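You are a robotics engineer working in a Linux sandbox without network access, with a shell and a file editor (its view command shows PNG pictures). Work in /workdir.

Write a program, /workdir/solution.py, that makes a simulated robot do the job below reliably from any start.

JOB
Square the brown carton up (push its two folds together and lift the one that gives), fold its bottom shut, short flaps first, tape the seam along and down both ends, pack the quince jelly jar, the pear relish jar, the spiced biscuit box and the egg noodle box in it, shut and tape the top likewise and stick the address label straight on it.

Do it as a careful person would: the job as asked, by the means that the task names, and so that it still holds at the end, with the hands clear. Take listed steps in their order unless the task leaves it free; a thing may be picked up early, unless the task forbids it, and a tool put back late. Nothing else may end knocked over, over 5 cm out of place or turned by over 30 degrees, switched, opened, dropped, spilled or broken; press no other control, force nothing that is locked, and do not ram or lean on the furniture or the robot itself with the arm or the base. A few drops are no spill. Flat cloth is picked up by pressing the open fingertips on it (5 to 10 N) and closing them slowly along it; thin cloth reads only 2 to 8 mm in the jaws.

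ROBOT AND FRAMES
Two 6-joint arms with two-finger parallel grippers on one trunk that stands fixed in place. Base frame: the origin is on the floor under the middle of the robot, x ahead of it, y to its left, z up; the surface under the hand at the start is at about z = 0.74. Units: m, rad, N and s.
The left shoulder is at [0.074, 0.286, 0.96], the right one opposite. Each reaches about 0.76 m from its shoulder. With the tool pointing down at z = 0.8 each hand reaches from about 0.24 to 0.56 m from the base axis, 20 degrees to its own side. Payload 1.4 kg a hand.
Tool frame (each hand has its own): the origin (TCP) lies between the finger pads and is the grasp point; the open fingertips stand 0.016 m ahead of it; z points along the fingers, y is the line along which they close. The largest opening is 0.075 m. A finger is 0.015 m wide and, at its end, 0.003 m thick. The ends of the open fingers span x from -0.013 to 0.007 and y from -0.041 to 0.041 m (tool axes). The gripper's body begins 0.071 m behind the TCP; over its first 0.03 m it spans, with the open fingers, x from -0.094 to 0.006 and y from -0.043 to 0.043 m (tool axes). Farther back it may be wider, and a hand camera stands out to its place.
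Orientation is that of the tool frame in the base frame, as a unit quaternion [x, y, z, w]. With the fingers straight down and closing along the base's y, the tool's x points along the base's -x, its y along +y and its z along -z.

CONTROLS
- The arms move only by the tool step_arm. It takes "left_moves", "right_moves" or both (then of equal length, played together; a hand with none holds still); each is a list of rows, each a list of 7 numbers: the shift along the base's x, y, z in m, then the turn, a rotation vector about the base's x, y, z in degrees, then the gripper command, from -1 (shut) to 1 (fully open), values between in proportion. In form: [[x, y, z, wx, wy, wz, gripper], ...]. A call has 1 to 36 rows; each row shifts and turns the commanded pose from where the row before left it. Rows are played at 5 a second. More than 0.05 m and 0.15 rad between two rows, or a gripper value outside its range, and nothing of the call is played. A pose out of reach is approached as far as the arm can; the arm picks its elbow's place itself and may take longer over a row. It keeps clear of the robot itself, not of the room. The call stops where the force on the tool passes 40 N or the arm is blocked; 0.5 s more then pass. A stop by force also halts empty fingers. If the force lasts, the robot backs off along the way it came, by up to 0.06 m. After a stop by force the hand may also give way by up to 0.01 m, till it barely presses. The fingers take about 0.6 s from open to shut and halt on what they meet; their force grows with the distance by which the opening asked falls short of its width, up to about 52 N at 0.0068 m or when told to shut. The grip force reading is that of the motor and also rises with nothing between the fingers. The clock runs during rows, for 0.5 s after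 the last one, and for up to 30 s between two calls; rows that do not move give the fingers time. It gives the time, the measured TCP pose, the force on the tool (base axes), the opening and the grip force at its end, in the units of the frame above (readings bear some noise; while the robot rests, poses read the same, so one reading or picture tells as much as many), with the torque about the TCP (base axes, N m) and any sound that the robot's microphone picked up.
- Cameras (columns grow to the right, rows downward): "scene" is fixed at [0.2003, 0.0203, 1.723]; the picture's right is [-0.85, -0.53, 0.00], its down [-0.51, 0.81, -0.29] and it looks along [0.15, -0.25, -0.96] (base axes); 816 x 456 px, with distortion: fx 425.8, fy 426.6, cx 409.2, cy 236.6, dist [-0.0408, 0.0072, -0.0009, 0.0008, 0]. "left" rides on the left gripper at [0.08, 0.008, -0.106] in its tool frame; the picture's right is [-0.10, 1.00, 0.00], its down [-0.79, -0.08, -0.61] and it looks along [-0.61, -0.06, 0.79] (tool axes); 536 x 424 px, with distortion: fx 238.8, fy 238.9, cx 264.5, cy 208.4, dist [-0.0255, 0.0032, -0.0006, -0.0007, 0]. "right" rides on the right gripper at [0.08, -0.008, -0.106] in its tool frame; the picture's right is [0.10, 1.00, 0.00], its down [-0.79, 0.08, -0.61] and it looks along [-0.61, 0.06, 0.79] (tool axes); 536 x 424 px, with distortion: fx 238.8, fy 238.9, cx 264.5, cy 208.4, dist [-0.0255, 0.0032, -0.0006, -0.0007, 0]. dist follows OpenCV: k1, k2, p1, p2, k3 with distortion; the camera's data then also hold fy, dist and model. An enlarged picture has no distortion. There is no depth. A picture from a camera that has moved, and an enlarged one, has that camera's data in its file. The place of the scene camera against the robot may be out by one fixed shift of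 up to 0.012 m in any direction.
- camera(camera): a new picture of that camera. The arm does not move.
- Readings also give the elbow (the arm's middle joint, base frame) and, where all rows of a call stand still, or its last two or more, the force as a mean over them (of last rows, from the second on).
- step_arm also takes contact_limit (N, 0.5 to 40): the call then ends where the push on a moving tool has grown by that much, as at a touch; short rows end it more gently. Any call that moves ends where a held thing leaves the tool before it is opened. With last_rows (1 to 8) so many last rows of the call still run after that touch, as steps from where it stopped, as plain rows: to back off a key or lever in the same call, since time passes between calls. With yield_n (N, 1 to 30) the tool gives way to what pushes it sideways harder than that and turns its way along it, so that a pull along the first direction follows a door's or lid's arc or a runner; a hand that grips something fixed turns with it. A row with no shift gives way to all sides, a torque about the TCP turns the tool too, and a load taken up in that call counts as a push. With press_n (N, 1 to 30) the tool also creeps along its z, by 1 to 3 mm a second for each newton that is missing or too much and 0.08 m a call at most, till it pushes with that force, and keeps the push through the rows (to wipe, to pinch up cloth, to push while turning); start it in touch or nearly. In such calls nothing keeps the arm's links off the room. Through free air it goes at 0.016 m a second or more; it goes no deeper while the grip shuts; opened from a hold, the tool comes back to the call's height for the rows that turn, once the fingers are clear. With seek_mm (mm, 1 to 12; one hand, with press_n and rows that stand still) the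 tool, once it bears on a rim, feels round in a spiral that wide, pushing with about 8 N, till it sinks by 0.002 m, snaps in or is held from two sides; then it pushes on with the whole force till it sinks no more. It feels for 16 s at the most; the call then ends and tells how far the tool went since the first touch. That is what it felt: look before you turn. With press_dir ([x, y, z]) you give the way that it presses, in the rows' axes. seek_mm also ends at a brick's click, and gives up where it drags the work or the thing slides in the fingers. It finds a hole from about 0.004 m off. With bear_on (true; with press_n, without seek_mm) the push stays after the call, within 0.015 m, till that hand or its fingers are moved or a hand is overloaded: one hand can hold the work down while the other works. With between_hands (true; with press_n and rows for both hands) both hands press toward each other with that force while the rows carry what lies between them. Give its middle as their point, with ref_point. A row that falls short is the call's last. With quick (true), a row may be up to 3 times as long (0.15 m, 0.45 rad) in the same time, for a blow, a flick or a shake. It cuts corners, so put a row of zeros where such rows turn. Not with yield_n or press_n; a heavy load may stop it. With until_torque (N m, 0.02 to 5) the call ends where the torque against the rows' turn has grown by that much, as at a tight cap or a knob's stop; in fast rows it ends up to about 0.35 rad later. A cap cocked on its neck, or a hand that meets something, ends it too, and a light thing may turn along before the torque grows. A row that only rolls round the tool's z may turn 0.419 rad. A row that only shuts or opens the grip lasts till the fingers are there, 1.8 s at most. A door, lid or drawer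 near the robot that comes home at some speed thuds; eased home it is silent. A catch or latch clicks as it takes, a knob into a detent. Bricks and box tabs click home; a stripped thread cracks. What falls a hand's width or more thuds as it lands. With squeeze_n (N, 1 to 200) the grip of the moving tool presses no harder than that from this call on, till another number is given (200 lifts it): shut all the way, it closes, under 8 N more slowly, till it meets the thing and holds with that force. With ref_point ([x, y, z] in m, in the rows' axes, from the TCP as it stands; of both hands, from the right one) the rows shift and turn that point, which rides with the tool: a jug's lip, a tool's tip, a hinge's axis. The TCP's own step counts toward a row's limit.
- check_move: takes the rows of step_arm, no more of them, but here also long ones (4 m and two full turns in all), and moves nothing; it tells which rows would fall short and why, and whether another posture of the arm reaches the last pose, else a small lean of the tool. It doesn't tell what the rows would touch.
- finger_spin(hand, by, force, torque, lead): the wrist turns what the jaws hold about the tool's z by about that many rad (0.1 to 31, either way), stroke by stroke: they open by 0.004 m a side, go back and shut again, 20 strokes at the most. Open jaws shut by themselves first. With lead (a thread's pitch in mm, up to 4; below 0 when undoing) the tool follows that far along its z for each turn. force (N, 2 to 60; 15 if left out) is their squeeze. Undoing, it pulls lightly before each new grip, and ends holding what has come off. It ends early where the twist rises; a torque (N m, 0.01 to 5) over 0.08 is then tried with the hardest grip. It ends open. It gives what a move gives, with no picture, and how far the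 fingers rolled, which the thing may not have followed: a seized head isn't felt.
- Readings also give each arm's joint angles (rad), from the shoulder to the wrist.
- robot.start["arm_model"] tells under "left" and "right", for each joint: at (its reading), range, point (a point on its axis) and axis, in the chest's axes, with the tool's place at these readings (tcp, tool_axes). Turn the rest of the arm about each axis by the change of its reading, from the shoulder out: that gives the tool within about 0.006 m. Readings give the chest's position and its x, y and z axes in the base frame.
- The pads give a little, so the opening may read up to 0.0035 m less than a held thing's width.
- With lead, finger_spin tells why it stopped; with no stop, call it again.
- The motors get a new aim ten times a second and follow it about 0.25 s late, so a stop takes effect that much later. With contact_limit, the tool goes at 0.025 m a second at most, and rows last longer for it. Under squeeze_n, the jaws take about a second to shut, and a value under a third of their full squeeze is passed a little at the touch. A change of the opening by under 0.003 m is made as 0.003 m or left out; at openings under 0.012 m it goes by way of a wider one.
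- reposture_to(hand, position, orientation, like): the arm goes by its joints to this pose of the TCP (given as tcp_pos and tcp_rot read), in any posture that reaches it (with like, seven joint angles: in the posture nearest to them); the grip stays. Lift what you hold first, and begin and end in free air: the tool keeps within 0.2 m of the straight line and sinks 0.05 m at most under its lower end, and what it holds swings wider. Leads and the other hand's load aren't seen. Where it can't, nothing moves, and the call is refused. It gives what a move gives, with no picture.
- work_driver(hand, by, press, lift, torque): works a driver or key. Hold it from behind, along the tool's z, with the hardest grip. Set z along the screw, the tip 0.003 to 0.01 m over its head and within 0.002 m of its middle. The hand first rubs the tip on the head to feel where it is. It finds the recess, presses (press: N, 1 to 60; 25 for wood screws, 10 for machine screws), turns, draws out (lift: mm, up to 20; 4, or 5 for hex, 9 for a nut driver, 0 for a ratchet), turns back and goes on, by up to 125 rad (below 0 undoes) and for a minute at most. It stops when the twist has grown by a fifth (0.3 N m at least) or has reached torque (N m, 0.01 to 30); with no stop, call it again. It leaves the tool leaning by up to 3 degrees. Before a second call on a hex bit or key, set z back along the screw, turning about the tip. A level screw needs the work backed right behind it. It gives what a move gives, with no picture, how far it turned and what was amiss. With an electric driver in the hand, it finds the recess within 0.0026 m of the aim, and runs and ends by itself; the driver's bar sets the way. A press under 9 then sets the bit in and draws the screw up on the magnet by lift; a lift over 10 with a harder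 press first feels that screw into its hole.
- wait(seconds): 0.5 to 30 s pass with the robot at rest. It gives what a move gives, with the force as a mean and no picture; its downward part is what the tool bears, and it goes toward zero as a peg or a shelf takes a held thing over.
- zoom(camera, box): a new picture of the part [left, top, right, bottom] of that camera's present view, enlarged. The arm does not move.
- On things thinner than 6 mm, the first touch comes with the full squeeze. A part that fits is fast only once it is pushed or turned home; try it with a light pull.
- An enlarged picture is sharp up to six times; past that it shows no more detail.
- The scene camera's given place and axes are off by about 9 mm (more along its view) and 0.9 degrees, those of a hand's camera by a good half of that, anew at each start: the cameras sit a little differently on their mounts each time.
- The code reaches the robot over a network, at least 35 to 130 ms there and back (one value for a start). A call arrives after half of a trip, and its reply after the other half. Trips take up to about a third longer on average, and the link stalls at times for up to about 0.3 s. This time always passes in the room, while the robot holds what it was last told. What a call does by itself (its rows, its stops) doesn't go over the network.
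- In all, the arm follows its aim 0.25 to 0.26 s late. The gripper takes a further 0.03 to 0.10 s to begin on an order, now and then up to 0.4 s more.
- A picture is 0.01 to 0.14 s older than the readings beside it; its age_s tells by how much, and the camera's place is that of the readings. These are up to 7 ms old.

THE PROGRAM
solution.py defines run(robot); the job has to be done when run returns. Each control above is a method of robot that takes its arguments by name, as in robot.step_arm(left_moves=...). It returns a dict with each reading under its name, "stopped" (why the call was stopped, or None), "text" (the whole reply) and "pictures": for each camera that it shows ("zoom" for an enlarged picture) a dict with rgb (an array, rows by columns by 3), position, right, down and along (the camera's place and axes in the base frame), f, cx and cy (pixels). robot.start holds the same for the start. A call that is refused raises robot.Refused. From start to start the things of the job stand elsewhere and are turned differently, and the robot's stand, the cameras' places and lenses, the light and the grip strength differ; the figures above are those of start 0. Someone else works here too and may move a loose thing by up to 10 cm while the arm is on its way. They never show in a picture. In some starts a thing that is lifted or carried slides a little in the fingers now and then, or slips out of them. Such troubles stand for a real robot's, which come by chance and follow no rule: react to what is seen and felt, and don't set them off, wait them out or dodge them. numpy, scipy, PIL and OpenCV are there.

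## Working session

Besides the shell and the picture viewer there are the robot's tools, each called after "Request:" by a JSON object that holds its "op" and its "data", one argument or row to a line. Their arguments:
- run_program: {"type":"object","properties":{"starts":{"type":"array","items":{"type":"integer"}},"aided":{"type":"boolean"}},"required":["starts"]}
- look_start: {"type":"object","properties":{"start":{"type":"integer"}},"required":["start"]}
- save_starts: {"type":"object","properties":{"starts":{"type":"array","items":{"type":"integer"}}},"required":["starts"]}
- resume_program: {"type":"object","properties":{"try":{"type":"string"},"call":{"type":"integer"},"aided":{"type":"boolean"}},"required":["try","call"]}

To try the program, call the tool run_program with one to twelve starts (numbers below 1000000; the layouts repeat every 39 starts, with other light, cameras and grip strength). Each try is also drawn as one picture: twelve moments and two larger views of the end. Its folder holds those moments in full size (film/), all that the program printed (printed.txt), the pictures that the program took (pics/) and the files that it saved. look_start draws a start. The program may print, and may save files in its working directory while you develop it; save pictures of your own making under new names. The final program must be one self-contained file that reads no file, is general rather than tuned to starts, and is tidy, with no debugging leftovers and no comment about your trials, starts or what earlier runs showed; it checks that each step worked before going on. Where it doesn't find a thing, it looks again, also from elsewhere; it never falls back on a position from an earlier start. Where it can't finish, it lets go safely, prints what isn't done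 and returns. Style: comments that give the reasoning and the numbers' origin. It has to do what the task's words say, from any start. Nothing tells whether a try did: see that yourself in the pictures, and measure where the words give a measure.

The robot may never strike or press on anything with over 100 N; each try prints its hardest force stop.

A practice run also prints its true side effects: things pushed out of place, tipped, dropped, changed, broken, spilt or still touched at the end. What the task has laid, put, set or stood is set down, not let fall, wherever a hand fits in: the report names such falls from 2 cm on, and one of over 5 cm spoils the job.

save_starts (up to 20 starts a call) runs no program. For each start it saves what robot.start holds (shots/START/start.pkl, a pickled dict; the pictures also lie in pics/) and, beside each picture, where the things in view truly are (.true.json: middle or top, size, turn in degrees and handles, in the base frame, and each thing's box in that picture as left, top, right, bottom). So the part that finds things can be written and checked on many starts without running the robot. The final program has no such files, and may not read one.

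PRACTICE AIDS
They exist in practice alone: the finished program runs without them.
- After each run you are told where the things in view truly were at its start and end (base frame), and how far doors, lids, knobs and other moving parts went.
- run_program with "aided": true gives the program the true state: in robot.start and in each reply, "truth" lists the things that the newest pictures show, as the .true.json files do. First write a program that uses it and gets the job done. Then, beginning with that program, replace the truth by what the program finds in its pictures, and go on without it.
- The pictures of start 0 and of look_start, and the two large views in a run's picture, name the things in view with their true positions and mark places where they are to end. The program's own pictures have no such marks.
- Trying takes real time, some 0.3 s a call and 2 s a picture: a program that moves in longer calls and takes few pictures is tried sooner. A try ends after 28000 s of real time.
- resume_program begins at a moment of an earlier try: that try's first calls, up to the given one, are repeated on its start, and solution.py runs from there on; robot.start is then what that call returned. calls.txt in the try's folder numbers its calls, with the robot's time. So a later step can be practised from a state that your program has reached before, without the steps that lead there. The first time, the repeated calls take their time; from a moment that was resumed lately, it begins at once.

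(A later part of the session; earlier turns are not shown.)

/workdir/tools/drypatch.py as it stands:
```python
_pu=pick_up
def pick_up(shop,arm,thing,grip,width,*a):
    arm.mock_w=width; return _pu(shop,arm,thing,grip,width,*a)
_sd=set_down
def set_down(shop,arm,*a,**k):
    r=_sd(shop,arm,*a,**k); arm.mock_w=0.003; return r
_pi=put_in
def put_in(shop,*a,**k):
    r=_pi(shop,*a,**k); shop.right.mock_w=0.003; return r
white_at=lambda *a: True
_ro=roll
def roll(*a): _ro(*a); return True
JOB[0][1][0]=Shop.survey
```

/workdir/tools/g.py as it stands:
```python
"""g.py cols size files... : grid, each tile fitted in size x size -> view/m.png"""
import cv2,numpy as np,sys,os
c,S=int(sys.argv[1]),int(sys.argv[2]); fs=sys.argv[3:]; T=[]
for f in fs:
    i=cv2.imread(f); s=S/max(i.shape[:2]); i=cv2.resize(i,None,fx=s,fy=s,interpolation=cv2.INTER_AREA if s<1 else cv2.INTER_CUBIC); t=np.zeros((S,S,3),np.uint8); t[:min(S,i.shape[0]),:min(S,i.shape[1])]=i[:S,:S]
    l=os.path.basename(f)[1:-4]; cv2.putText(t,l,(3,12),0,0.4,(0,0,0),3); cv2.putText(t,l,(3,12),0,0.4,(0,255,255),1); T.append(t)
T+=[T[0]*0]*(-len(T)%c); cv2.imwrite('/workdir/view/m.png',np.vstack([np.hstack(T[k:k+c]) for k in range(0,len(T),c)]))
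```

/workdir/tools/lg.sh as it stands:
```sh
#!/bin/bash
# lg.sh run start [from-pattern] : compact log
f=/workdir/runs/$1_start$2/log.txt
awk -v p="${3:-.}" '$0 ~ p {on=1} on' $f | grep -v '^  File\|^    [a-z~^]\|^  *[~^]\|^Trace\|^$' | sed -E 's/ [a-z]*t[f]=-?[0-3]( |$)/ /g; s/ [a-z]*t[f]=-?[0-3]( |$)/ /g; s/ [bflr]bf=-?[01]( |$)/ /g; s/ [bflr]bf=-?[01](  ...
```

```bash
cd /workdir; cat src/h_square.py; W=190 tools/lg.sh 055 50 | head -70
```

```text
# ---------------------------------------------------------------- squaring the carton up
# Flat, the creases hold against more than a hand can push. So the left fold is backed by the
# parts board, the left hand pins the lower layer down, and the right one pushes and lifts.

def lower_wall(carton):
    """The frame on the table under the wall that a lying carton rests on; y points away from the robot."""
    return level(*(carton.flap("near", 0) @ (-DEEP / 2 * Z))[:2], heading(carton.pose.R[:, 0]), TABLE)


def beside_board(shop):
    """Where the lower wall lies with its fold at the board, and room for the left hand before it."""
    edge = shop.board.pose.R[:, 0] * -np.sign(shop.board.pose.R[1, 0])
    wall = level(*(shop.board.pose.p + (0.105 + LONG) * edge)[:2], heading(edge), TABLE)
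    wall = wall + wall.R[:, 1] * (max(0.465, shop.front(wall.p[1]) + 0.15) - wall.p[0]) / wall.R[0, 1]
    if shop.card.pose:
        corners = shop.card.pose.inv() @ (wall @ [(x, DEEP / 2 + FLAP, 0) for x in (-LONG, LONG + 2 * WIDE)])
        wall = wall - wall.R[:, 1] * np.clip(corners[:, 0].max() + 0.012, 0, 0.026)
    return wall


def slide_to_board(shop):
    """Drag the flat carton under a fingertip till its left fold lies along the board."""
    rig, right = shop.rig, shop.right
    for _ in range(7):
        wall, aim = lower_wall(shop.carton), beside_board(shop)
        off = aim.inv() @ wall
        askew = heading(off.R[:, 0])
        if abs(askew) < 6 and off.p[0] < 0.014 and abs(off.p[1]) < 0.015:
            return
        # Held toward the corner that trails, it swings round when the other meets the board.
        spot = vec(-0.03, -0.035 * np.sign(askew), 0.011)
        start, end = wall @ spot, aim @ (spot - 0.012 * X)
        options = []
        for R in (lean(bearing(right, start), tilt, roll) for tilt in (5, 15, 25, 35) for roll in range(-90, 91, 45)):
            options.append((R, [(at_point(point, R, foremost(R, -Z)), 0) for point in (start, end, end + 0.1 * Z)]))
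        R = shop.choose(right, options)
        low = foremost(R, -Z)
        shop.go(right, at_point(start + 0.04 * Z, R, low), grip=0)
        if shop.carton_moved(right):
            continue
        rig.move(right, at_point(start, R, low), step=0.012)
        rig.move(right, right.target, force=-7 * Z, rows=2)
        rig.move(right, at_point(end, R, low), force=-7 * Z + 1.5 * unit(end - start), step=0.008)
        rig.move(right, at_point(aim @ spot, R, low), rows=3)
        rig.move(right, right.target + 0.1 * Z)
        shop.carton = shop.carton.but(pose=aim @ wall.inv() @ shop.carton.pose)
        shop.see_carton(right, shift=0.015)
    raise Trouble("the flat carton does not slide to the board")


def overlap(R, ahead):
    """How far closed fingertips that slide on the table reach over the edge of a sheet when they meet it."""
    face = np.array([[x, y, TIP[2]] for x in np.linspace(-0.008, 0.006, 29) for y in np.linspace(-0.003, 0.003, 13)]) @ R.T
    return (face @ ahead).max() - (face @ ahead)[face[:, 2] < face[:, 2].min() + SHEET].max()


def pin_lower_flap(shop):
    """Press the left fingertips on the lower long flap. While the carton is flat, only the 4 mm
    are free by which it juts out under the short flap, and the fingertips are wedged onto these."""
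    rig, left, carton = shop.rig, shop.left, shop.carton
    wall = lower_wall(carton)
    flat, ahead = carton.skew > 70, wall.R[:, 1]
    edge = wall @ (vec(0.02, -DEEP / 2 - FLAP, 0) if flat else vec(0.035, 0.012 - DEEP / 2 - FLAP, SHEET))
    swept = [shape for skew in (70, 45, 20, 0) for shape in (carton.resting(skew).leaf(side) for side in ("left", "far"))]
    options = []
    for azimuth in range(-60, 11, 10):
        for R in (lean(heading(ahead) + azimuth, tilt, roll) for tilt in range(25, 61, 5) for roll in range(-180, 180, 5 if flat else 30)):
            if 0.002 < overlap(R, ahead) < 0.0036 or not flat:
                low = foremost(R, -Z)
                contact = edge - ahead * ((R @ (foremost(R, ahead) - low)) @ ahead - overlap(R, ahead))
                pose = at_point(contact, R, low)
                options.append(((pose, low), [(pose, 0, *swept), (pose - 0.014 * ahead, 0)]))
    pose, low = shop.choose(left, options)
    shop.go(left, pose - 0.012 * ahead + 0.025 * Z, grip=0)
    if flat:
        rig.move(left, pose - 0.01 * ahead, step=0.008)
        rig.settle(left)
        rig.play({left: left.line(pose + 0.004 * ahead, rows=5)}, {left: [(low, 1.5 * ahead - 1.5 * Z)]})
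    else:
        rig.move(left, pose + 0.006 * Z, pose, step=0.008)
    rig.play({left: [left.goal] * 3}, {left: (low, 3 * ahead - 5 * Z if flat else -8 * Z)})
    return ahead


def push_folds(shop):
    """Push the right fold toward the left one and up, with the pad of a leaning finger."""
    rig, left, right = shop.rig, shop.left, shop.right
    wall, opened = lower_wall(shop.carton), 90 - shop.carton.skew
    along, ahead = wall.R[:, 0], wall.R[:, 1]

    def fold(angle):
        return wall @ vec(LONG + 2 * WIDE * cos(angle) + SHEET * sin(angle), -0.015,
                          SHEET + 2 * WIDE * sin(angle) - SHEET * cos(angle))

    seat = min(0.016, fold(opened)[2] - TABLE - 0.002)  # the pad reaches so far past the fold
    options = []
    for forward_tilt in (0, 10, 20, 30):
        for side_tilt in (20, 28):
            R = rot(along, forward_tilt) @ axes(-Z * cos(side_tilt) - along * sin(side_tilt), x=-ahead)
            pad = vec(0.006 if forward_tilt else 0, np.sign(R[:, 1] @ along) * WIDEST / 2, TIP[2] - seat)
            options.append(((R, pad), [(at_point(fold(angle) + gap * along, R, pad), WIDEST)
                                       for angle, gap in ((opened, 0.012), (45, 0), (96, 0))]))
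    R, pad = shop.choose(right, options, shop.room(shop.gun_board), mate=False)
    shop.go(right, at_point(fold(opened) + 0.012 * along + 0.03 * Z, R, pad), grip=WIDEST)
    rig.move(right, at_point(fold(opened) + 0.012 * along, R, pad), step=0.01)
    rig.settle(right)
    first = 4 if opened < 8 else 1
    rig.play({right: right.line(at_point(fold(opened) - 0.003 * along, R, pad), rows=6)},
             {right: (pad, -first * along - 1.5 * (opened < 8) * Z)})
    shop.see_carton(left, skew=2)
    shop.maybe = [shop.carton.resting(skew) for skew in (40, 25, 55, 70, 85)]
    pin_lower_flap(shop)
    start = right.pose @ pad - fold(opened)
    # The creases yield at about 0.4 N m in all; the board slides at 7.5 N.
    angles = np.r_[opened, opened, opened, steps(opened, 40, 3), steps(max(opened, 40), 96, 5)]
    forces = [(pad, -np.interp(angle, (25, 45, 65, 92), (7, 4.8, 3, 1.8)) * along) for angle in angles]
    rig.play({right: [right.solve(at_point(start + fold(angle), R, pad)) for angle in angles]}, {right: forces})
    rig.robot.wait(seconds=6)  # a crease takes a set only by and by
    shop.note("pushed")
    rig.move(right, *(at_point(start + fold(angle) + gap * along, R, pad) for angle, gap in ((75, 0.01), (60, 0.025), (55, 0.05))),
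             step=0.012)
    rig.play({left: left.line(left.pose - 0.014 * ahead + 0.01 * Z, left.pose - 0.014 * ahead + 0.04 * Z, step=0.012),
              right: right.line(right.target + 0.08 * Z + 0.03 * along)})


def open_carton(shop):
    """Open the flat carton so far that it can stand; it springs back by some 40 degrees."""
    for _ in range(4):
        if shop.carton.skew < 48:
            break
        if shop.carton.skew > 75:
            slide_to_board(shop)
        push_folds(shop)
        shop.see_carton(guesses=shop.maybe, skew=6)
        shop.see_carton(shop.right, skew=3)
    if shop.carton.skew > 56:
        raise Trouble("the flat carton does not open")
    shop.park(shop.left)
[36 64s] == ck survey
[36 64s] choose r 1.37 #1/20 az=6 tilt=5 x=[-0.8 0.6 -0.1] 0.1s <slide_to_board:1535>
[39 89s] SEE q=0.62 n=2 0s d=[-2. 1.] p=[0.347 -0.364 0.746] yaw=-64.3 skew=88.0 | C=[0.353, -0.291, 0.742] yaw=-66 tilt=0 lw=2 <carton_moved:1497>
[46 99s] SEE q=0.66 n=2 0s d=[-22. -6.] p=[0.383 -0.269 0.746] yaw=-80.0 skew=88.0 | C=[0.416, -0.209, 0.742] yaw=-82 tilt=0 lw=2 <slide_to_board:1546>
[46 99s] choose r 1.39 #1/20 az=20 tilt=5 x=[-0.9 0.4 -0.1] 0.0s <slide_to_board:1535>
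[49 101s] SEE q=0.67 n=2 0s d=[0. 0.] p=[0.383 -0.269 0.746] yaw=-80.0 skew=88.0 | C=[0.416, -0.209, 0.742] yaw=-82 tilt=0 lw=2 <carton_moved:1497>
[56 108s] SEE q=0.72 n=2 0s d=[-15. -1.] p=[0.392 -0.264 0.746] yaw=-77.5 skew=88.0 | C=[0.422, -0.204, 0.742] yaw=-80 tilt=0 lw=2 <slide_to_board:1546>
[56 108s] choose r 1.40 #4/8 az=59 tilt=28 x=[-0.9 -0.2 -0.3] 0.0s <push_folds:1602>
[61 116s] SEE q=0.67 n=2 0s d=[3. 1.] p=[0.395 -0.263 0.746] yaw=-76.6 skew=88.0 | C=[0.423, -0.202, 0.742] yaw=-79 tilt=0 lw=2 <push_folds:1609>
[61 116s] choose l -0.11 #235/602 az=-17 tilt=40 x=[-0.4 0.8 -0.5] 0.2s s1:chest -0.001, s0:touch5 0.002, s0:touch7 0.003 <pin_lower_flap:1572>
[62 126s] SHORT ] left hand out of reach, approached as far as the arm can: row 33 (row 33: the arm would meet the robot's body; short by 0.017 m and 0.017 rad) right_tcp_pos: [0.438, -0.394
[62 126s] TROUBLE ile "solution.py", line 1331, in go | self.rig.play({arm: path}, grips=None if grip is None else {arm: grip}) | ~~~~~~~~~~~~~^^^^^^^^^^^^^^^^^^^^^^^^^^^^^^^^^^^^^^^^^^^^^^^
[63 126s] NOTE trouble l: F=[0. -0. -0.] err=[0. 0. 0.] w=0.0020 r: F=[-1.9 4.6 0.6] err=[5. -4. -2.] w=0.0749 C=[0.423, -0.202, 0.742] yaw=-79 tilt=0 lw=2
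[65 129s] SHORT ] left hand out of reach, approached as far as the arm can: row 1 (row 1: the arm would meet the robot's body; short by 0.012 m and 0.017 rad) right_tcp_pos: [0.4389, -0.3977
[65 129s] TROUBLE ^^^^^^^^^^^^^^^^^^^^^^^^^^^^^^^^^^^^^^^^^^^^^^^^^^^^^^^^^^^ | None if grip is None else {arm: grip}, **options) | ^^^^^^^^^^^^^^^^^^^^^^^^^^^^^^^^^^^^^^^^^^^^^^^^^ | File "
[66 129s] NOTE trouble l: F=[-0. 0. 0.] err=[0. 0. 0.] w=0.0162 r: F=[-0.4 0. 1. ] err=[-1. -1. -2.] w=0.0746 C=[0.423, -0.202, 0.742] yaw=-79 tilt=0 lw=2
[68 132s] SHORT ] left hand out of reach, approached as far as the arm can: row 1 (row 1: the arm would meet the robot's body; short by 0.01 m and 0.017 rad) right_tcp_pos: [0.4392, -0.3991,
[68 132s] TROUBLE ^^^^^^^^^^^^^^^^^^^^^^^^^^^^^^^^^^^^^^^^^^^^^^^^^^^^^^^^^^^ | None if grip is None else {arm: grip}, **options) | ^^^^^^^^^^^^^^^^^^^^^^^^^^^^^^^^^^^^^^^^^^^^^^^^^ | File "
[69 132s] NOTE trouble l: F=[0. -0. -0.] err=[0. 0. 0.] w=0.0304 r: F=[-0.3 -0.1 0.6] err=[1. 0. -1.] w=0.0746 C=[0.423, -0.202, 0.742] yaw=-79 tilt=0 lw=2
[71 134s] SHORT ] left hand out of reach, approached as far as the arm can: row 1 (row 1: the arm would meet the robot's body; short by 0.01 m and 0.017 rad) right_tcp_pos: [0.4395, -0.3975,
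[71 134s] TROUBLE ^^^^^^^^^^^^^^^^^^^^^^^^^^^^^^^^^^^^^^^^^^^^^^^^^^^^^^^^^^^ | None if grip is None else {arm: grip}, **options) | ^^^^^^^^^^^^^^^^^^^^^^^^^^^^^^^^^^^^^^^^^^^^^^^^^ | File "
[72 134s] NOTE trouble l: F=[-0. 0. 0.] err=[0. 0. 0.] w=0.0442 r: F=[-0.1 -0.2 0.3] err=[1. 1. 0.] w=0.0746 C=[0.423, -0.202, 0.742] yaw=-79 tilt=0 lw=2
[74 137s] SHORT ] left hand out of reach, approached as far as the arm can: row 1 (row 1: the arm would meet the robot's body; short by 0.01 m and 0.017 rad) right_tcp_pos: [0.4398, -0.3971,
[74 137s] TROUBLE ^^^^^^^^^^^^^^^^^^^^^^^^^^^^^^^^^^^^^^^^^^^^^^^^^^^^^^^^^^^ | None if grip is None else {arm: grip}, **options) | ^^^^^^^^^^^^^^^^^^^^^^^^^^^^^^^^^^^^^^^^^^^^^^^^^ | File "
[75 137s] NOTE trouble l: F=[0. -0. -0.] err=[0. 0. 0.] w=0.0587 r: F=[0.1 0.1 -0.2] err=[-0. -0. -0.] w=0.0746 C=[0.423, -0.202, 0.742] yaw=-79 tilt=0 lw=2
[77 139s] SHORT ] left hand out of reach, approached as far as the arm can: row 1 (row 1: the arm would meet the robot's body; short by 0.011 m and 0.017 rad) right_tcp_pos: [0.4396, -0.3978
[77 139s] TROUBLE ^^^^^^^^^^^^^^^^^^^^^^^^^^^^^^^^^^^^^^^^^^^^^^^^^^^^^^^^^^^ | None if grip is None else {arm: grip}, **options) | ^^^^^^^^^^^^^^^^^^^^^^^^^^^^^^^^^^^^^^^^^^^^^^^^^ | File "
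[78 139s] NOTE trouble l: F=[0. -0. -0.] err=[0. 0. 0.] w=0.0729 r: F=[0.1 0.1 -0.2] err=[-0. -0. 0.] w=0.0746 C=[0.423, -0.202, 0.742] yaw=-79 tilt=0 lw=2
[78 139s] == ck open_carton
[80 142s] SHORT ] left hand out of reach, approached as far as the arm can: row 1 (row 1: the arm would meet the robot's body; short by 0.013 m and 0.017 rad) right_tcp_pos: [0.4397, -0.3989
[80 142s] TROUBLE ^^^^^^^^^^^^^^^^^^^^^^^^^^^^^^^^^^^^^^^^^^^^^^^^^^^^^^^^^^^ | None if grip is None else {arm: grip}, **options) | ^^^^^^^^^^^^^^^^^^^^^^^^^^^^^^^^^^^^^^^^^^^^^^^^^ | File "
[81 142s] NOTE trouble l: F=[0. -0. -0.] err=[0. 0. 0.] w=0.0729 r: F=[0. 0.1 -0.3] err=[0. -1. -0.] w=0.0746 C=[0.423, -0.202, 0.742] yaw=-79 tilt=0 lw=2
[83 144s] SHORT ] left hand out of reach, approached as far as the arm can: row 1 (row 1: the arm would meet the robot's body; short by 0.013 m and 0.017 rad) right_tcp_pos: [0.4397, -0.3993
[83 144s] TROUBLE ^^^^^^^^^^^^^^^^^^^^^^^^^^^^^^^^^^^^^^^^^^^^^^^^^^^^^^^^^^^ | None if grip is None else {arm: grip}, **options) | ^^^^^^^^^^^^^^^^^^^^^^^^^^^^^^^^^^^^^^^^^^^^^^^^^ | File "
[84 144s] NOTE trouble l: F=[0. -0. -0.] err=[0. 0. 0.] w=0.0729 r: F=[-0. -0.1 0.3] err=[0. 1. 0.] w=0.0746 C=[0.423, -0.202, 0.742] yaw=-79 tilt=0 lw=2
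[86 147s] SHORT ] left hand out of reach, approached as far as the arm can: row 1 (row 1: the arm would meet the robot's body; short by 0.012 m and 0.017 rad) right_tcp_pos: [0.4402, -0.3972
[86 147s] TROUBLE ^^^^^^^^^^^^^^^^^^^^^^^^^^^^^^^^^^^^^^^^^^^^^^^^^^^^^^^^^^^ | None if grip is None else {arm: grip}, **options) | ^^^^^^^^^^^^^^^^^^^^^^^^^^^^^^^^^^^^^^^^^^^^^^^^^ | File "
[87 147s] NOTE trouble l: F=[0. -0. -0.] err=[0. 0. 0.] w=0.0729 r: F=[-0. -0.2 0.4] err=[0. 1. 0.] w=0.0746 C=[0.423, -0.202, 0.742] yaw=-79 tilt=0 lw=2
[89 150s] SHORT ] left hand out of reach, approached as far as the arm can: row 1 (row 1: the arm would meet the robot's body; short by 0.011 m and 0.017 rad) right_tcp_pos: [0.4403, -0.397,
[89 150s] TROUBLE ^^^^^^^^^^^^^^^^^^^^^^^^^^^^^^^^^^^^^^^^^^^^^^^^^^^^^^^^^^^ | None if grip is None else {arm: grip}, **options) | ^^^^^^^^^^^^^^^^^^^^^^^^^^^^^^^^^^^^^^^^^^^^^^^^^ | File "
[90 150s] NOTE trouble l: F=[0. -0. -0.] err=[0. 0. 0.] w=0.0729 r: F=[0. 0.1 0. ] err=[0. -1. -0.] w=0.0746 C=[0.423, -0.202, 0.742] yaw=-79 tilt=0 lw=2
[92 152s] SHORT ] left hand out of reach, approached as far as the arm can: row 1 (row 1: the arm would meet the robot's body; short by 0.011 m and 0.017 rad) right_tcp_pos: [0.4402, -0.3976
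[92 152s] TROUBLE ^^^^^^^^^^^^^^^^^^^^^^^^^^^^^^^^^^^^^^^^^^^^^^^^^^^^^^^^^^^ | None if grip is None else {arm: grip}, **options) | ^^^^^^^^^^^^^^^^^^^^^^^^^^^^^^^^^^^^^^^^^^^^^^^^^ | File "
[93 152s] NOTE trouble l: F=[-0. 0. -0.] err=[0. 0. 0.] w=0.0729 r: F=[0.1 0.1 -0.3] err=[-1. -0. 0.] w=0.0746 C=[0.423, -0.202, 0.742] yaw=-79 tilt=0 lw=2
[95 155s] SHORT ] left hand out of reach, approached as far as the arm can: row 1 (row 1: the arm would meet the robot's body; short by 0.01 m and 0.017 rad) right_tcp_pos: [0.4397, -0.3984,
[95 155s] TROUBLE ^^^^^^^^^^^^^^^^^^^^^^^^^^^^^^^^^^^^^^^^^^^^^^^^^^^^^^^^^^^ | None if grip is None else {arm: grip}, **options) | ^^^^^^^^^^^^^^^^^^^^^^^^^^^^^^^^^^^^^^^^^^^^^^^^^ | File "
[96 155s] NOTE trouble l: F=[-0. 0. 0.] err=[0. 0. 0.] w=0.0729 r: F=[0. 0. -0.1] err=[-0. -0. 0.] w=0.0746 C=[0.423, -0.202, 0.742] yaw=-79 tilt=0 lw=2
[96 155s] == ck clear_hands
```

```bash
cd /workdir; cat src/d_space.py; cat src/z_dev.py; grep -m2 SHORT runs/055_start50/log.txt | cut -c1-1500
```

```text
# ---------------------------------------------------------------- keeping clear
# The arms are covered with balls (rows of x, y, z, radius) and the room with boxes.

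class Box:
    """A block, as an obstacle and as a part of what the cameras look for; paint is its colour."""

    def __init__(self, pose, size, paint=None):
        self.pose, self.half, self.paint = pose, np.asarray(size, float) / 2, paint

    def beyond(self, points):
        return np.abs(points) - self.half

    def gaps(self, balls):
        beyond = self.beyond((balls[:, :3] - self.pose.p) @ self.pose.R)
        return np.linalg.norm(np.maximum(beyond, 0), axis=1) + np.minimum(beyond.max(1), 0) - balls[:, 3]

    def corners(self):
        return self.pose @ (self.half * [[x, y, z] for x in (-1, 1) for y in (-1, 1) for z in (-1, 1)])

    def balls(self):
        """Balls that about fill it."""
        radius = max(0.012, self.half.min())
        spans = np.maximum(self.half - radius, 0)
        grid = np.stack(np.meshgrid(*(np.linspace(-s, s, 1 + math.ceil(s / radius) * 2) for s in spans)), -1).reshape(-1, 3)
        grid = grid[self.beyond(grid)[:, 0] < 1e-4 - min(radius, self.half[0])]
        return np.column_stack([self.pose @ grid, np.full(len(grid), radius)])

    def edges(self, eye, spacing):
        """Points on the edges, as shares of the half sizes, and the edges' directions."""
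        points, along = [], []
        for k in range(3):
            count = int(2 * self.half[k] / spacing)
            for a, b in ((1, 1), (1, -1), (-1, 1), (-1, -1)):
                points += [np.roll([(2 * i + 1) / count - 1, a, b], k) for i in range(count)]
                along += [self.pose.R[:, k]] * count
        return np.array(points), np.array(along)

    def spans(self, eye, rays):
        """Where rays enter and leave each pair of faces, and the normals where they enter."""
        sign = np.copysign(1, rays)
        normals = -sign[:, :, None] * np.eye(3)
        return (-sign * self.half - eye) / (rays + 1e-12), (sign * self.half - eye) / (rays + 1e-12), normals

    def cast(self, eye, rays):
        """How far unit rays go till they meet it (9 m if they do not), and its normal there."""
        enter, leave, normals = self.spans(self.pose.inv() @ eye, rays @ self.pose.R)
        depth = enter.max(1)
        return (np.where((depth < leave.min(1)) & (depth > 0), depth, 9),
                normals[np.arange(len(rays)), enter.argmax(1)] @ self.pose.R.T)


class Can(Box):
    """A cylinder about its z axis."""

    def __init__(self, pose, radius, height, paint=None):
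        super().__init__(pose, (2 * radius, 2 * radius, height), paint)

    def beyond(self, points):
        return np.column_stack([np.hypot(points[:, 0], points[:, 1]), np.abs(points[:, 2])]) - self.half[1:]

    def edges(self, eye, spacing):
        eye = self.pose.inv() @ eye
        graze = math.acos(min(1, self.half[0] / math.hypot(eye[0], eye[1])))
        count = int(2 * self.half[2] / spacing)
        rims = [(a, z, 0) for z in (-1, 1) for a in np.arange(0, 2 * math.pi, spacing / self.half[0])]
        sides = [(math.atan2(eye[1], eye[0]) + a, (2 * i + 1) / count - 1, 1)
                 for a in (-graze, graze) for i in range(count)]
        angle, z, upright = np.array(rims + sides).T
        along = np.column_stack([-np.sin(angle) * (1 - upright), np.cos(angle) * (1 - upright), upright])
        return np.column_stack([np.cos(angle), np.sin(angle), z]), along @ self.pose.R.T

    def spans(self, eye, rays):
        enter, leave, normals = super().spans(eye, rays)
        flat = (rays[:, :2] ** 2).sum(1) + 1e-12
        middle = -rays[:, :2] @ eye[:2] / flat
        square = middle ** 2 - (eye[:2] @ eye[:2] - self.half[0] ** 2) / flat
        half = np.copysign(np.sqrt(np.abs(square)), square)
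        enter[:, :2], leave[:, :2] = (middle - half)[:, None], (middle + half)[:, None]
        normals[:, 0] = (eye + enter[:, :1] * rays) * (1, 1, 0) / self.half[0]
        return enter, leave, normals


TABLE_TOP = Box(Pose((0.7, 0, TABLE - 0.05)), (1.05, 3, 0.1))
CHEST = Box(Pose((0, 0, 0.85)), (0.33, 0.8, 0.14))  # with the margin that check_move shows round it


def string_of(start, end, radius, count):
    return np.column_stack([np.linspace(start, end, count), np.full(count, radius)])


def placed(pose, balls):
    return np.column_stack([pose @ balls[:, :3], balls[:, 3]])


# A finger is a flat triangle, straight along x = 0.006: its z, how far it spans toward -x, and
# half its thickness. The inner face is at y = 0.
FINGER = np.vstack([string_of((0.006 - half, half, z), (half - span, half, z), half, 2 + int(span / 0.018))
                    for z, span, half in ((0.0145, 0.008, 0.0015), (0.007, 0.014, 0.002), (0, 0.02, 0.0025),
                                          (-0.01, 0.029, 0.004), (-0.02, 0.038, 0.005), (-0.03, 0.049, 0.007),
                                          (-0.042, 0.062, 0.009), (-0.063, 0.096, 0.0125))])
PALM = np.vstack([string_of((-0.082, y, -0.085), (-0.008, y, -0.085), 0.016, 5) for y in (-0.03, 0, 0.03)]
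                 + [string_of((-0.044, 0, -0.11), (-0.044, 0, -0.14), 0.032, 2), [[-0.083, 0, -0.103, 0.017]],
                    string_of((0, 0, -0.125), (0.06, 0, -0.125), 0.011, 4), [[0.085, 0, -0.12, 0.021]]])


def hand_balls(width):
    finger = FINGER + (0, width / 2, 0, 0)
    return np.vstack([finger, finger * (1, -1, 1, 1), PALM])


def arm_balls(arm, q, width=None):
    """Balls round the hand, what it holds, the wrist and the forearm; and round the upper arm."""
    points, spins, tool = chain(arm.side, q)
    hand = placed(tool, np.vstack([hand_balls(arm.grip if width is None else width), arm.held]))
    wrist = string_of(points[4] - 0.03 * spins[4], points[4] + 0.03 * spins[4], 0.036, 3)
    return (np.vstack([hand, wrist, string_of(points[3], points[2], 0.05, 6)]),
            string_of(points[1], points[2], 0.05, 6))


def ball_gap(these, those):
    return (np.linalg.norm(these[:, None, :3] - those[:, :3], axis=2) - these[:, 3:] - those[:, 3]).min()


def clearance(arm, q, boxes, others=None, width=None, touched=()):
    """The least gap between the arm and the boxes, its own upper arm and the balls others.

    The fingertips may meet the boxes touched; from there on the gap has to open like a cone."""
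    balls, upper = arm_balls(arm, q, width)
    gaps = [box.gaps(balls).min() for box in boxes] + [ball_gap(balls[:-6], upper) + 0.02]
    if others is not None:
        near = others[np.linalg.norm(others[:, :3] - balls[0, :3], axis=1) < 0.6]
        gaps += [ball_gap(balls, near) - 0.01] if len(near) else []
    behind = np.ones(len(balls))
    behind[:2 * len(FINGER)] = np.tile(TIP[2] - FINGER[:, 2], 2)
    gaps += [(box.gaps(balls) * np.maximum(1, 0.07 / behind))[behind > 0.02].min() for box in touched]
    return min(gaps)


def find_way(arm, start, end, boxes, others, margin=0.03):
    """Joint-space corners of a free way from start to end (RRT-Connect, then shortened).

    It keeps the margin off everything, less only as it nears an end that is itself closer."""
    reach = vec(0.45, 0.4, 0.35, 0.22, 0.18, 0.1 + 0.15 * bool(len(arm.held)))  # m of travel per rad
    ends = [(q, clearance(arm, q, boxes, others) - 0.003) for q in (start, end)]

    def free(q):
        wanted = min([margin] + [gap + 5 * margin * norm((q - at) * reach) for at, gap in ends])
        return clearance(arm, q, boxes, others) >= wanted

    def open_between(a, b):
        count = 1 + int(norm((b - a) * reach) / 0.015)
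        return all(free(a + (b - a) * k / count) for k in sorted(range(1, count + 1), key=lambda k: -(k & -k)))

    if open_between(start, end):
        return [start, end]
    chance = np.random.default_rng(int(1e6 * abs(start.sum())))
    trees = [[[start]], [[end]]]
    for attempt in range(500):
        mine, theirs = trees[attempt % 2], trees[1 - attempt % 2]
        aim = start + (end - start) * chance.random() + chance.normal(size=6) * chance.uniform(0.03, 0.2) / reach
        aim = np.clip(aim, RANGE[:, 0] + arm.offset, RANGE[:, 1] + arm.offset)
        branch = min(mine, key=lambda b: norm((b[-1] - aim) * reach))
        new = branch[-1] + (aim - branch[-1]) * min(1, 0.12 / norm((aim - branch[-1]) * reach))
        if not open_between(branch[-1], new):
            continue
        mine.append(branch + [new])
        meeting = min(theirs, key=lambda b: norm((b[-1] - new) * reach))
        if open_between(new, meeting[-1]):
            way = (mine[-1] + meeting[::-1])[::-1 if attempt % 2 else 1]
            short = [0]
            while short[-1] < len(way) - 1:
                short.append(next((k for k in range(len(way) - 1, short[-1] + 1, -1)
                                   if open_between(way[short[-1]], way[k])), short[-1] + 1))
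            return [way[k] for k in short]
    if margin > 0.005:
        return find_way(arm, start, end, boxes, others, margin / 2.5)
    raise Trouble(f"the {arm.name} arm finds no free way")


# ================================================================ dev harness
import glob, json, os, pickle, sys, types, traceback, time
np.set_printoptions(precision=4, suppress=True, linewidth=190)
DRY = False
_out = None


def log(*a):
    global _out
    if DRY: return print(*a)
    _out = _out or open('log.txt', 'w', buffering=1)
    print(f'[{PX.n} {PX.t:.0f}s]', *a, file=_out)


class Proxy:
    def __init__(s, robot):
        s.r, s.start, s.n, s.T, s.t, s.Refused = robot, robot.start, 0, {}, robot.start['time_s'], robot.Refused
        s.note(robot.start)

    def note(s, rep):
        s.now = {x['name'].replace('brown carton ', ''): x for x in rep.get('truth') or []}
        s.T.update(s.now); s.t = rep.get('time_s', s.t); s.last = rep

    def __getattr__(s, name):
        def call(**kw):
            rep = getattr(s.r, name)(**kw); s.n += 1; s.note(rep)
            t = rep['text']
            if rep.get('stopped'): log('   STOP', rep['stopped'][:150], where())
            if 'out of reach' in t and name == 'step_arm':
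                i = t.index('out of reach'); log('   SHORT', t[max(0, i - 12):i + 270].replace('\n', ' '), where())
            if rep.get('heard'): log('   SOUND', str(rep['heard'])[:70], where())
            return rep
        return call


def where(n=2):
    skip = ('call', 'play', 'move', 'where', '_choose', 'choose', '_see', 'note', '_note', 'settle', '_find')
    return '<' + ' '.join(f'{f.name}:{f.lineno}' for f in [f for f in traceback.extract_stack() if f.name not in skip][::-1][:n]) + '>'


def _register():
    m = sys.modules.setdefault('sol', types.ModuleType('sol'))
    for k, v in list(globals().items()):
        if isinstance(v, type) and v.__module__ in (__name__, 'builtins', 'sol') and k not in dir(__builtins__):
            v.__module__ = 'sol'; setattr(m, k, v)


def ck(name, shop):
    if DRY: return
    _register(); rig = shop.rig; r = rig.robot; rig.robot = shop.fit = None
    for v in rig.lenses.values(): v.rgb = None
    pickle.dump((shop, name, r.n, r.T), open(f'ck_{r.n:04d}_{r.t:.1f}_{name}.pkl', 'wb')); rig.robot = r
    log(f'== ck {name}')


def truth_text():
    s = ''; x = PX.now.get('brown carton')
    if x: s += f" C={x['centre']} yaw={x['yaw']:.0f} tilt={x['tilt']}"
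    for n, x in sorted(PX.now.items()):
        if 'now' in x: s += f" {''.join(w[0] for w in n.split())}={x['now']:.0f}"
    return s


def keep(view, tag):
    if not DRY: cv2.imwrite(f'k{PX.n:04d}_{tag}.jpg', view.rgb[..., ::-1], [cv2.IMWRITE_JPEG_QUALITY, 88])
    return view


def keep_fit(fit, shapes, tag):
    tiles = []
    for o in getattr(fit, 'outlines', [])[-4:]:
        v = o.view; s = 400 / max(v.size); img = cv2.resize(v.rgb, None, fx=s, fy=s, interpolation=cv2.INTER_AREA)
        for p, r in zip((v.project(o.place(shapes)[o.kept]) + .5) * s - .5, o.rim):
            if abs(p).max() < 900: cv2.circle(img, (int(p[0] * 16), int(p[1] * 16)), 16, (255, 0, 0) if r else (0, 80, 255), -1, cv2.LINE_AA, 4)
        t = np.zeros((400, 400, 3), np.uint8); t[:img.shape[0], :img.shape[1]] = img; tiles.append(t)
    if tiles: cv2.imwrite(f'k{PX.n:04d}_{tag}.jpg', np.hstack(tiles)[..., ::-1], [cv2.IMWRITE_JPEG_QUALITY, 88])


def _note(self, tag, point=None):
    s = ''
    for a in self.rig.arms:
        s += f' {a.name[0]}: F={a.felt().round(1)} err={(1000 * (a.pose.p - a.target.p)).round()} w={a.width:.4f}'
    if not DRY:
        lens = self.rig.preview(); p = self.carton.pose @ (-0.03 * Z) if point is None else point; u = lens.project(p); h = 0.2 * lens.f / norm(p - lens.pose.p)
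        box = np.r_[np.maximum(u - h, 0), np.minimum(u + h, lens.size)]
        if (box[2:] - box[:2]).min() > 20: keep(self.rig.look(None, box), tag.replace(' ', '_'))
    log('NOTE', tag, s, truth_text())
Shop.note = _note
_see0, _choose0, _find0 = Shop.see_carton, Shop.choose, Shop.find


def _see(self, *a, **k):
    if DRY:
        self.carton = (k.get('guesses') or [self.carton])[0]; return self.carton
    before, t0 = self.carton, time.process_time()
    try: return _see0(self, *a, **k)
    finally:
        c, f = self.carton, self.fit
        keep_fit(f, f.carton.shapes, 'fit')
        log(f'SEE q={f.quality:.2f} n={len(getattr(f,"outlines",[]))} {time.process_time() - t0:.0f}s d={(1000 * (c.pose.p - before.pose.p)[:2]).round()} p={c.pose.p.round(3)} yaw={heading(c.pose.R[:, 0]):.1f} skew={c.skew:.1f} folds={[round(v) for v in c.folds.values()]} |', truth_text(), where(1))


def why(self, arm, stations, boxes=None, mate=True):
    names = {id(CHEST): 'chest', id(TABLE_TOP): 'table'}; out = []
    mates = mate if isinstance(mate, list) else [self.mate(arm) if mate else None]
    for k, (pose, width, *touched) in enumerate(stations):
        others = mates[k % len(mates)]
        q = inverse(arm.side, pose); r = arm.room(q)
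        if q is None: out.append((-9, f's{k}:far')); continue
        j = np.minimum(q - RANGE[:, 0], RANGE[:, 1] - q).argmin(); out.append((r / 0.15, f's{k}:J{j + 1} {r:.2f}'))
        for b in [CHEST, *(self.room() if boxes is None else boxes)]:
            g = b.gaps(arm_balls(arm, q, width)[0]).min(); out.append((g / 0.012, f's{k}:{names.get(id(b), b.paint)} {g:.3f}'))
        for i, b in enumerate([TABLE_TOP, *touched]):
            g = clearance(arm, q, [], None, width, [b]); out.append((g / 0.012, f's{k}:touch{i - 1} {g:.3f}'))
        if others is not None: g = clearance(arm, q, [], others, width); out.append((g / 0.012, f's{k}:mate {g:.3f}'))
    out.sort(); return out[0][0], ', '.join(t for _, t in out[:3])


def _choose(self, arm, options, *a, **k):
    t = time.time(); options = list(options)
    try: key = _choose0(self, arm, options, *a, **k)
    except Trouble:
        rooms = [min(arm.room(inverse(arm.side, s[0])) for s in st) for _, st in options]
        for w in sorted(why(self, arm, options[i][1], *a, **k) for i in np.argsort(rooms)[-12:])[-3:]: log('  WHY', w[1], where(1))
        raise
    st = [s for kk, s in options if kk is key][0]; R = st[0][0].R
    log(f'choose {arm.name[0]} {self.score:.2f} #{[kk is key for kk, s in options].index(True)}/{len(options)} az={heading(R[:, 2]):.0f} tilt={math.degrees(math.acos(-R[2, 2])):.0f} x={R[:, 0].round(1)} {time.time() - t:.1f}s', why(self, arm, st, *a, **k)[1] if self.score < 0.9 else '', where(1))
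    SCORES.append((where(2), self.score)); return key


def _find(self, thing, *a):
    if DRY: return True
    before = thing.place; r = _find0(self, thing, *a)
    log(f'FIND {thing.name} q={self.fit.quality:.2f}', thing.place.round(3), 'moved', ((thing.place - before) * (1000, 1000, 1)).round(), where(1)); return r
Shop.see_carton, Shop.choose, Shop.find = _see, _choose, _find
_held0 = Shop.see_held


def _held(self, arm):
    if DRY: return True
    hold, thing = arm.hold, arm.load; r = _held0(self, arm); f = self.fit
    keep_fit(f, moved(arm.pose @ Pose((f.values[0], 0, f.values[1]), rot(Y, f.values[2])) @ hold, thing.parts), 'held')
    log(f'HELD q={f.quality:.2f} n={len(getattr(f,"outlines",[]))} slid={(f.values * (1000, 1000, 1)).round(1)} +-{(f.doubt * (1000, 1000, 1)).round(1)} w={arm.width:.4f} F={arm.felt().round(1)}', where(1)); return r
Shop.see_held = _held
SCORES = []
RESUME = '*'


def troubled(shop):
    if DRY: raise
    log('TROUBLE', traceback.format_exc()[-330:].replace('\n', ' | '))
    if shop.carton: shop.note('trouble')
_carry0, _run0 = carry_out, run
UNTIL = None


def carry_out(shop, step):
    try: ok = _carry0(shop, step)
    except Exception:
        if DRY: raise
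        log(traceback.format_exc()); print('CRASH in', step.__name__, traceback.format_exc()[-300:]); raise SystemExit
    ck(step.__name__, shop)
    if step.__name__ == UNTIL: raise SystemExit
    return ok


def run(robot):
    global PX
    PX = Proxy(robot)
    try: _run0(PX)
    except SystemExit: pass
    print(f'call {PX.n} t={PX.t:.0f}')
[62 126s]    SHORT ] left hand out of reach, approached as far as the arm can: row 33 (row 33: the arm would meet the robot's body; short by 0.017 m and 0.017 rad) right_tcp_pos: [0.438, -0.394, 0.7706] right_tcp_rot: [-0.091, 0.966, 0.202, 0.132] right_force: [3.3, -6.5, -0.2] right_moment: [-0.04,  <go:1331 pin_lower_flap:1573>
[65 129s]    SHORT ] left hand out of reach, approached as far as the arm can: row 1 (row 1: the arm would meet the robot's body; short by 0.012 m and 0.017 rad) right_tcp_pos: [0.4389, -0.3977, 0.7686] right_tcp_rot: [-0.091, 0.967, 0.194, 0.136] right_force: [-0.9, 0.3, 1.1] right_moment: [0.03, -0 <back_off:1355 clear_hands:2722>
```

```bash
cd /workdir; ls runs/055_start50 runs/055_start50/film | head -60; grep -h "robot's body\|meet the" runs/0*/log.txt | cut -c1-200 | sed -E 's/^\[[0-9]+ [0-9]+s\]//' | cut -c1-170 | sort | uniq -c | sort -rn | head -30
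```

```text
runs/055_start50:
calls.txt
ck_0036_64.3_survey.pkl
ck_0078_139.2_open_carton.pkl
ck_0096_154.6_clear_hands.pkl
film
film.png
k0039_fit.jpg
k0046_fit.jpg
k0049_fit.jpg
k0056_fit.jpg
k0061_fit.jpg
k0063_trouble.jpg
k0066_trouble.jpg
k0069_trouble.jpg
k0072_trouble.jpg
k0075_trouble.jpg
k0078_trouble.jpg
k0081_trouble.jpg
k0084_trouble.jpg
k0087_trouble.jpg
k0090_trouble.jpg
k0093_trouble.jpg
k0096_trouble.jpg
log.txt
pics
printed.txt
solution.py

runs/055_start50/film:
00_0s.png
01_10s.png
02_24s.png
03_30s.png
04_44s.png
05_58s.png
06_89s.png
07_101s.png
08_114s.png
09_126s.png
10_141s.png
11_155s.png
      4     SHORT ] left hand out of reach, approached as far as the arm can: row 1 (row 1: the arm would meet the robot's body; short by 0.01 m and 0.017 rad) right_tcp_pos: [0.
      3     SHORT ] left hand out of reach, approached as far as the arm can: row 1 (row 1: the arm would meet the robot's body; short by 0.011 m and 0.017 rad) right_tcp_pos: [0
      2     SHORT ] left hand out of reach, approached as far as the arm can: row 1 (row 1: the arm would meet the robot's body; short by 0.013 m and 0.017 rad) right_tcp_pos: [0
      2     SHORT ] left hand out of reach, approached as far as the arm can: row 1 (row 1: the arm would meet the robot's body; short by 0.012 m and 0.017 rad) right_tcp_pos: [0
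      1     SHORT ] left hand out of reach, approached as far as the arm can: row 6 (row 6: the arm would meet the robot's body; short by 0.003 m and 0.0 rad) right_tcp_pos: [0.4
      1     SHORT ] left hand out of reach, approached as far as the arm can: row 4 (row 4: the arm would meet the robot's body; short by 0.019 m and 0.017 rad) right_tcp_pos: [0
      1     SHORT ] left hand out of reach, approached as far as the arm can: row 33 (row 33: the arm would meet the robot's body; short by 0.017 m and 0.017 rad) right_tcp_pos: 
      1     SHORT ] left hand out of reach, approached as far as the arm can: row 32 (row 32: the arm would meet the robot's body; short by 0.022 m and 0.035 rad) right_tcp_pos: 
      1     SHORT ] left hand out of reach, approached as far as the arm can: row 32 (row 32: the arm would meet the other arm; short by 0.005 m and 0.105 rad) right_tcp_pos: [0.
      1     SHORT ] left hand out of reach, approached as far as the arm can: row 30 (row 30: the arm would meet the other arm; short by 0.018 m and 0.087 rad) right_tcp_pos: [0.
      1     SHORT ] left hand out of reach, approached as far as the arm can: row 29 (row 29: the arm would meet the other arm; short by 0.004 m and 0.017 rad) right_tcp_pos: [0.
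      1     SHORT ] left hand out of reach, approached as far as the arm can: row 2 (row 2: the arm would meet the other arm; short by 0.006 m and 0.052 rad) right_tcp_pos: [0.51
      1     SHORT ] left hand out of reach, approached as far as the arm can: row 18 (row 18: the arm would meet the other arm; short by 0.025 m and 0.105 rad) right_tcp_pos: [0.
      1     SHORT ] left hand out of reach, approached as far as the arm can: row 1 (row 1: the arm would meet the robot's body; short by 0.003 m and 0.035 rad) right_tcp_pos: [0
      1     SHORT  right hand out of reach, approached as far as the arm can: row 4 (row 4: the arm would meet the other arm; short by 0.006 m and 0.07 rad) right joints allow a 
      1     SHORT  right hand out of reach, approached as far as the arm can: row 22 (row 22: the arm would meet the other arm; short by 0.011 m and 0.052 rad) right joints allow
      1     SHORT  right hand out of reach, approached as far as the arm can: row 1 (row 1: the arm would meet the other arm; short by 0.004 m and 0.017 rad) left joints allow a 
```

```bash
cd /workdir; python3 tools/g.py 2 640 runs/055_start50/film/07_101s.png runs/055_start50/film/09_126s.png runs/055_start50/k0063_trouble.jpg runs/055_start50/film/00_0s.png; cat tools/ckl.py tools/geo.py; cat tools/dry.py
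```

```text
import sys,runpy,pickle,glob
G=runpy.run_path('/workdir/solution.py')['run'].__globals__; G['_register'](); G['DRY']=True; globals().update({k:v for k,v in G.items() if not k.startswith('__')})
def load(run,name): return pickle.load(open(sorted(glob.glob(f'/workdir/runs/{run}/ck_*_{name}.pkl'))[-1],'rb'))[0]
exec(open('/workdir/tools/dry.py').read().split("def one(")[0])
g=runpy.run_path('/workdir/solution.py'); G=g['run'].__globals__; G['DRY']=True
G['Arm'].strain=lambda s: np.zeros(6)
def shop_of(n):
    mk=Mock(n); s=G['Shop'](mk); fake_survey(G,n,mk)(s); return s
globals().update({k:v for k,v in G.items() if not k.startswith('__') and k not in('run','log')})
"""dry.py [-v] [layouts...] : run solution.py on a kinematic mock with perception bypassed"""
import sys,pickle,runpy,os,io,contextlib,traceback,collections
exec(open('/workdir/tools/lay.py').read().split("if __name__")[0])
class Mock:
    class Refused(Exception): pass
    def __init__(s,n):
        s.start=pickle.load(open(f'/workdir/shots/{n}/start.pkl','rb')); s.t=0
        s.pose={h:Pose(s.start[h+'_tcp_pos'],Rotation.from_quat(s.start[h+'_tcp_rot']).as_matrix()) for h in('left','right')}; s.g={'left':1,'right':1}
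    def rep(s,**k):
        r=dict(s.start); r.update(stopped=None,text='',time_s=round(s.t,1),heard=None)
        for h,sd in(('left',-1),('right',1)):
            arm=getattr(s.shop,h); q=arm.goal-arm.sag(arm.goal)
            r[h+'_joint angles']=np.insert(q,2,0).tolist(); r[h+'_tcp_pos']=s.pose[h].p.tolist(); r[h+'_tcp_rot']=Rotation.from_matrix(s.pose[h].R).as_quat().tolist(); r[h+'_gripper_width']=max((s.g[h]+1)*0.0375,getattr(arm,'mock_w',0.003))
        r.update(k); return r
    def step_arm(s,**kw):
        for h in('left','right'):
            for r in kw.get(h+'_moves',[]):
                assert norm(r[:3])<=0.05 and norm(np.radians(r[3:6]))<=0.15 and abs(r[6])<=1
                s.pose[h]=Pose(s.pose[h].p+r[:3],turn(np.radians(r[3:6]))@s.pose[h].R); s.g[h]=r[6]
        s.t+=0.5+0.2*max(len(kw.get(h+'_moves',[])) for h in('left','right')); return s.rep()
    def wait(s,seconds): s.t+=seconds; return s.rep()
    def camera(s,camera): return s.rep(pictures={camera:s.start['pictures'][camera]})
    def zoom(s,camera,box): return s.rep(pictures={'zoom':s.start['pictures'][camera]})
BOARDS={5:(0.5,0.14,-90),11:(0.365,-0.005,101),25:(0.47,0.16,-90),36:(0.43,0.08,-90)}
def fake_survey(G,n,mk):
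    def survey(s):
        mk.shop=s; o=layout(n); lv=G['level']; rng=np.random.default_rng(n)
        B=lv(*BOARDS[n],TABLE) if n in BOARDS else lv(*o['B'].p[:2],heading(o['B'].R[:,0]),TABLE)
        s.board.pose=B; T=o['T']; yaw=heading(B.R[:,0])
        for th,nm,d in zip(s.goods,('spiced biscuit box','egg noodle box','pear relish jar','quince jelly jar'),((-0.052,-0.044),(0.057,-0.045),(0.047,-0.13),(-0.048,-0.13))):
            p=T[nm]['centre'] if nm in T else B@vec(*d,0); th.pose=lv(*p[:2],yaw,BOARD)
        s.feeder.pose=lv(*(B@vec(0,0.075,0))[:2],yaw+90,BOARD)
        g=(o['G'].p[0],o['G'].p[1],heading(o['G'].R[:,0])) if 'G' in o else (B.p[0]+rng.uniform(-0.02,0.02),B.p[1]-rng.uniform(0.575,0.63),rng.uniform(-8,10))
        s.gun.pose=lv(*g,BOARD); s.gun_board.pose=lv(g[0],g[1],g[2]+90,TABLE)
        e=B.p[0]-rng.uniform(0.18,0.21); s.edge=lv(e,0,0,TABLE); s.card.pose=lv(e+0.39,B.p[1]-0.3,0,TABLE)
        K=o['K']; s.carton=G['Carton'](lv(*(K@vec(0.0675,0,0))[:2],heading(K.R[:,0]))@G['Pose'](-0.0505*Y,rot(X,90)),88).resting()
        s.rig.play({a:G['joint_line'](a.side,a.goal,G['PARKED']) for a in s.rig.arms})
    return survey
def one(n,verbose):
    g=runpy.run_path(os.environ.get('SOL','/workdir/solution.py')); G=g['run'].__globals__; G['DRY']=True; mk=Mock(n); S=G['Shop']
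    S.survey=fake_survey(G,n,mk); G['Arm'].strain=lambda s: np.zeros(6)
    if os.path.exists('/workdir/tools/drypatch.py'): exec(open('/workdir/tools/drypatch.py').read(),G)
    buf=io.StringIO(); err=None
    try:
        with contextlib.redirect_stdout(sys.stdout if verbose else buf): g['run'](mk)
    except Exception as e: err=(traceback.format_exc()[-500:] if type(e).__name__!='Trouble' else f'{e} '+' '.join(f'{f.name}:{f.lineno}' for f in traceback.extract_tb(e.__traceback__)[3:]))
    return n,err,mk.t,G['SCORES']
if __name__=='__main__':
    os.makedirs('/tmp/dry',exist_ok=True); os.chdir('/tmp/dry'); v='-v' in sys.argv; ns=[int(a) for a in sys.argv[1:] if a!='-v'] or range(39)
    import multiprocessing as mp
    res=[one(n,v) for n in ns] if len(ns)==1 else mp.get_context('fork').Pool(2).starmap(one,[(n,v) for n in ns],1)
    low=collections.defaultdict(list)
    errs=collections.defaultdict(list)
    for n,err,t,sc in res:
        if err: errs[err if 'File' in err else __import__('re').sub(r'\[.*?\]','[]',err)].append(n)
    for e,l in errs.items(): print('FAIL',l,e.replace('_choose','').replace('the ',''))
    for n,err,t,sc in res:
        for w,s in sc: low[w].append((round(s,2),n))
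    print('ok',sum(not r[1] for r in res),'of',len(res),'time',round(np.mean([r[2] for r in res])))
    for w,l in low.items():
      if min(l)[0]<float(os.environ.get('LOW',0.9)): print(w,'median',np.median([s for s,_ in l]).round(2),'worst',' '.join(f'{s}({n})' for s,n in sorted(l)[:5]))
```

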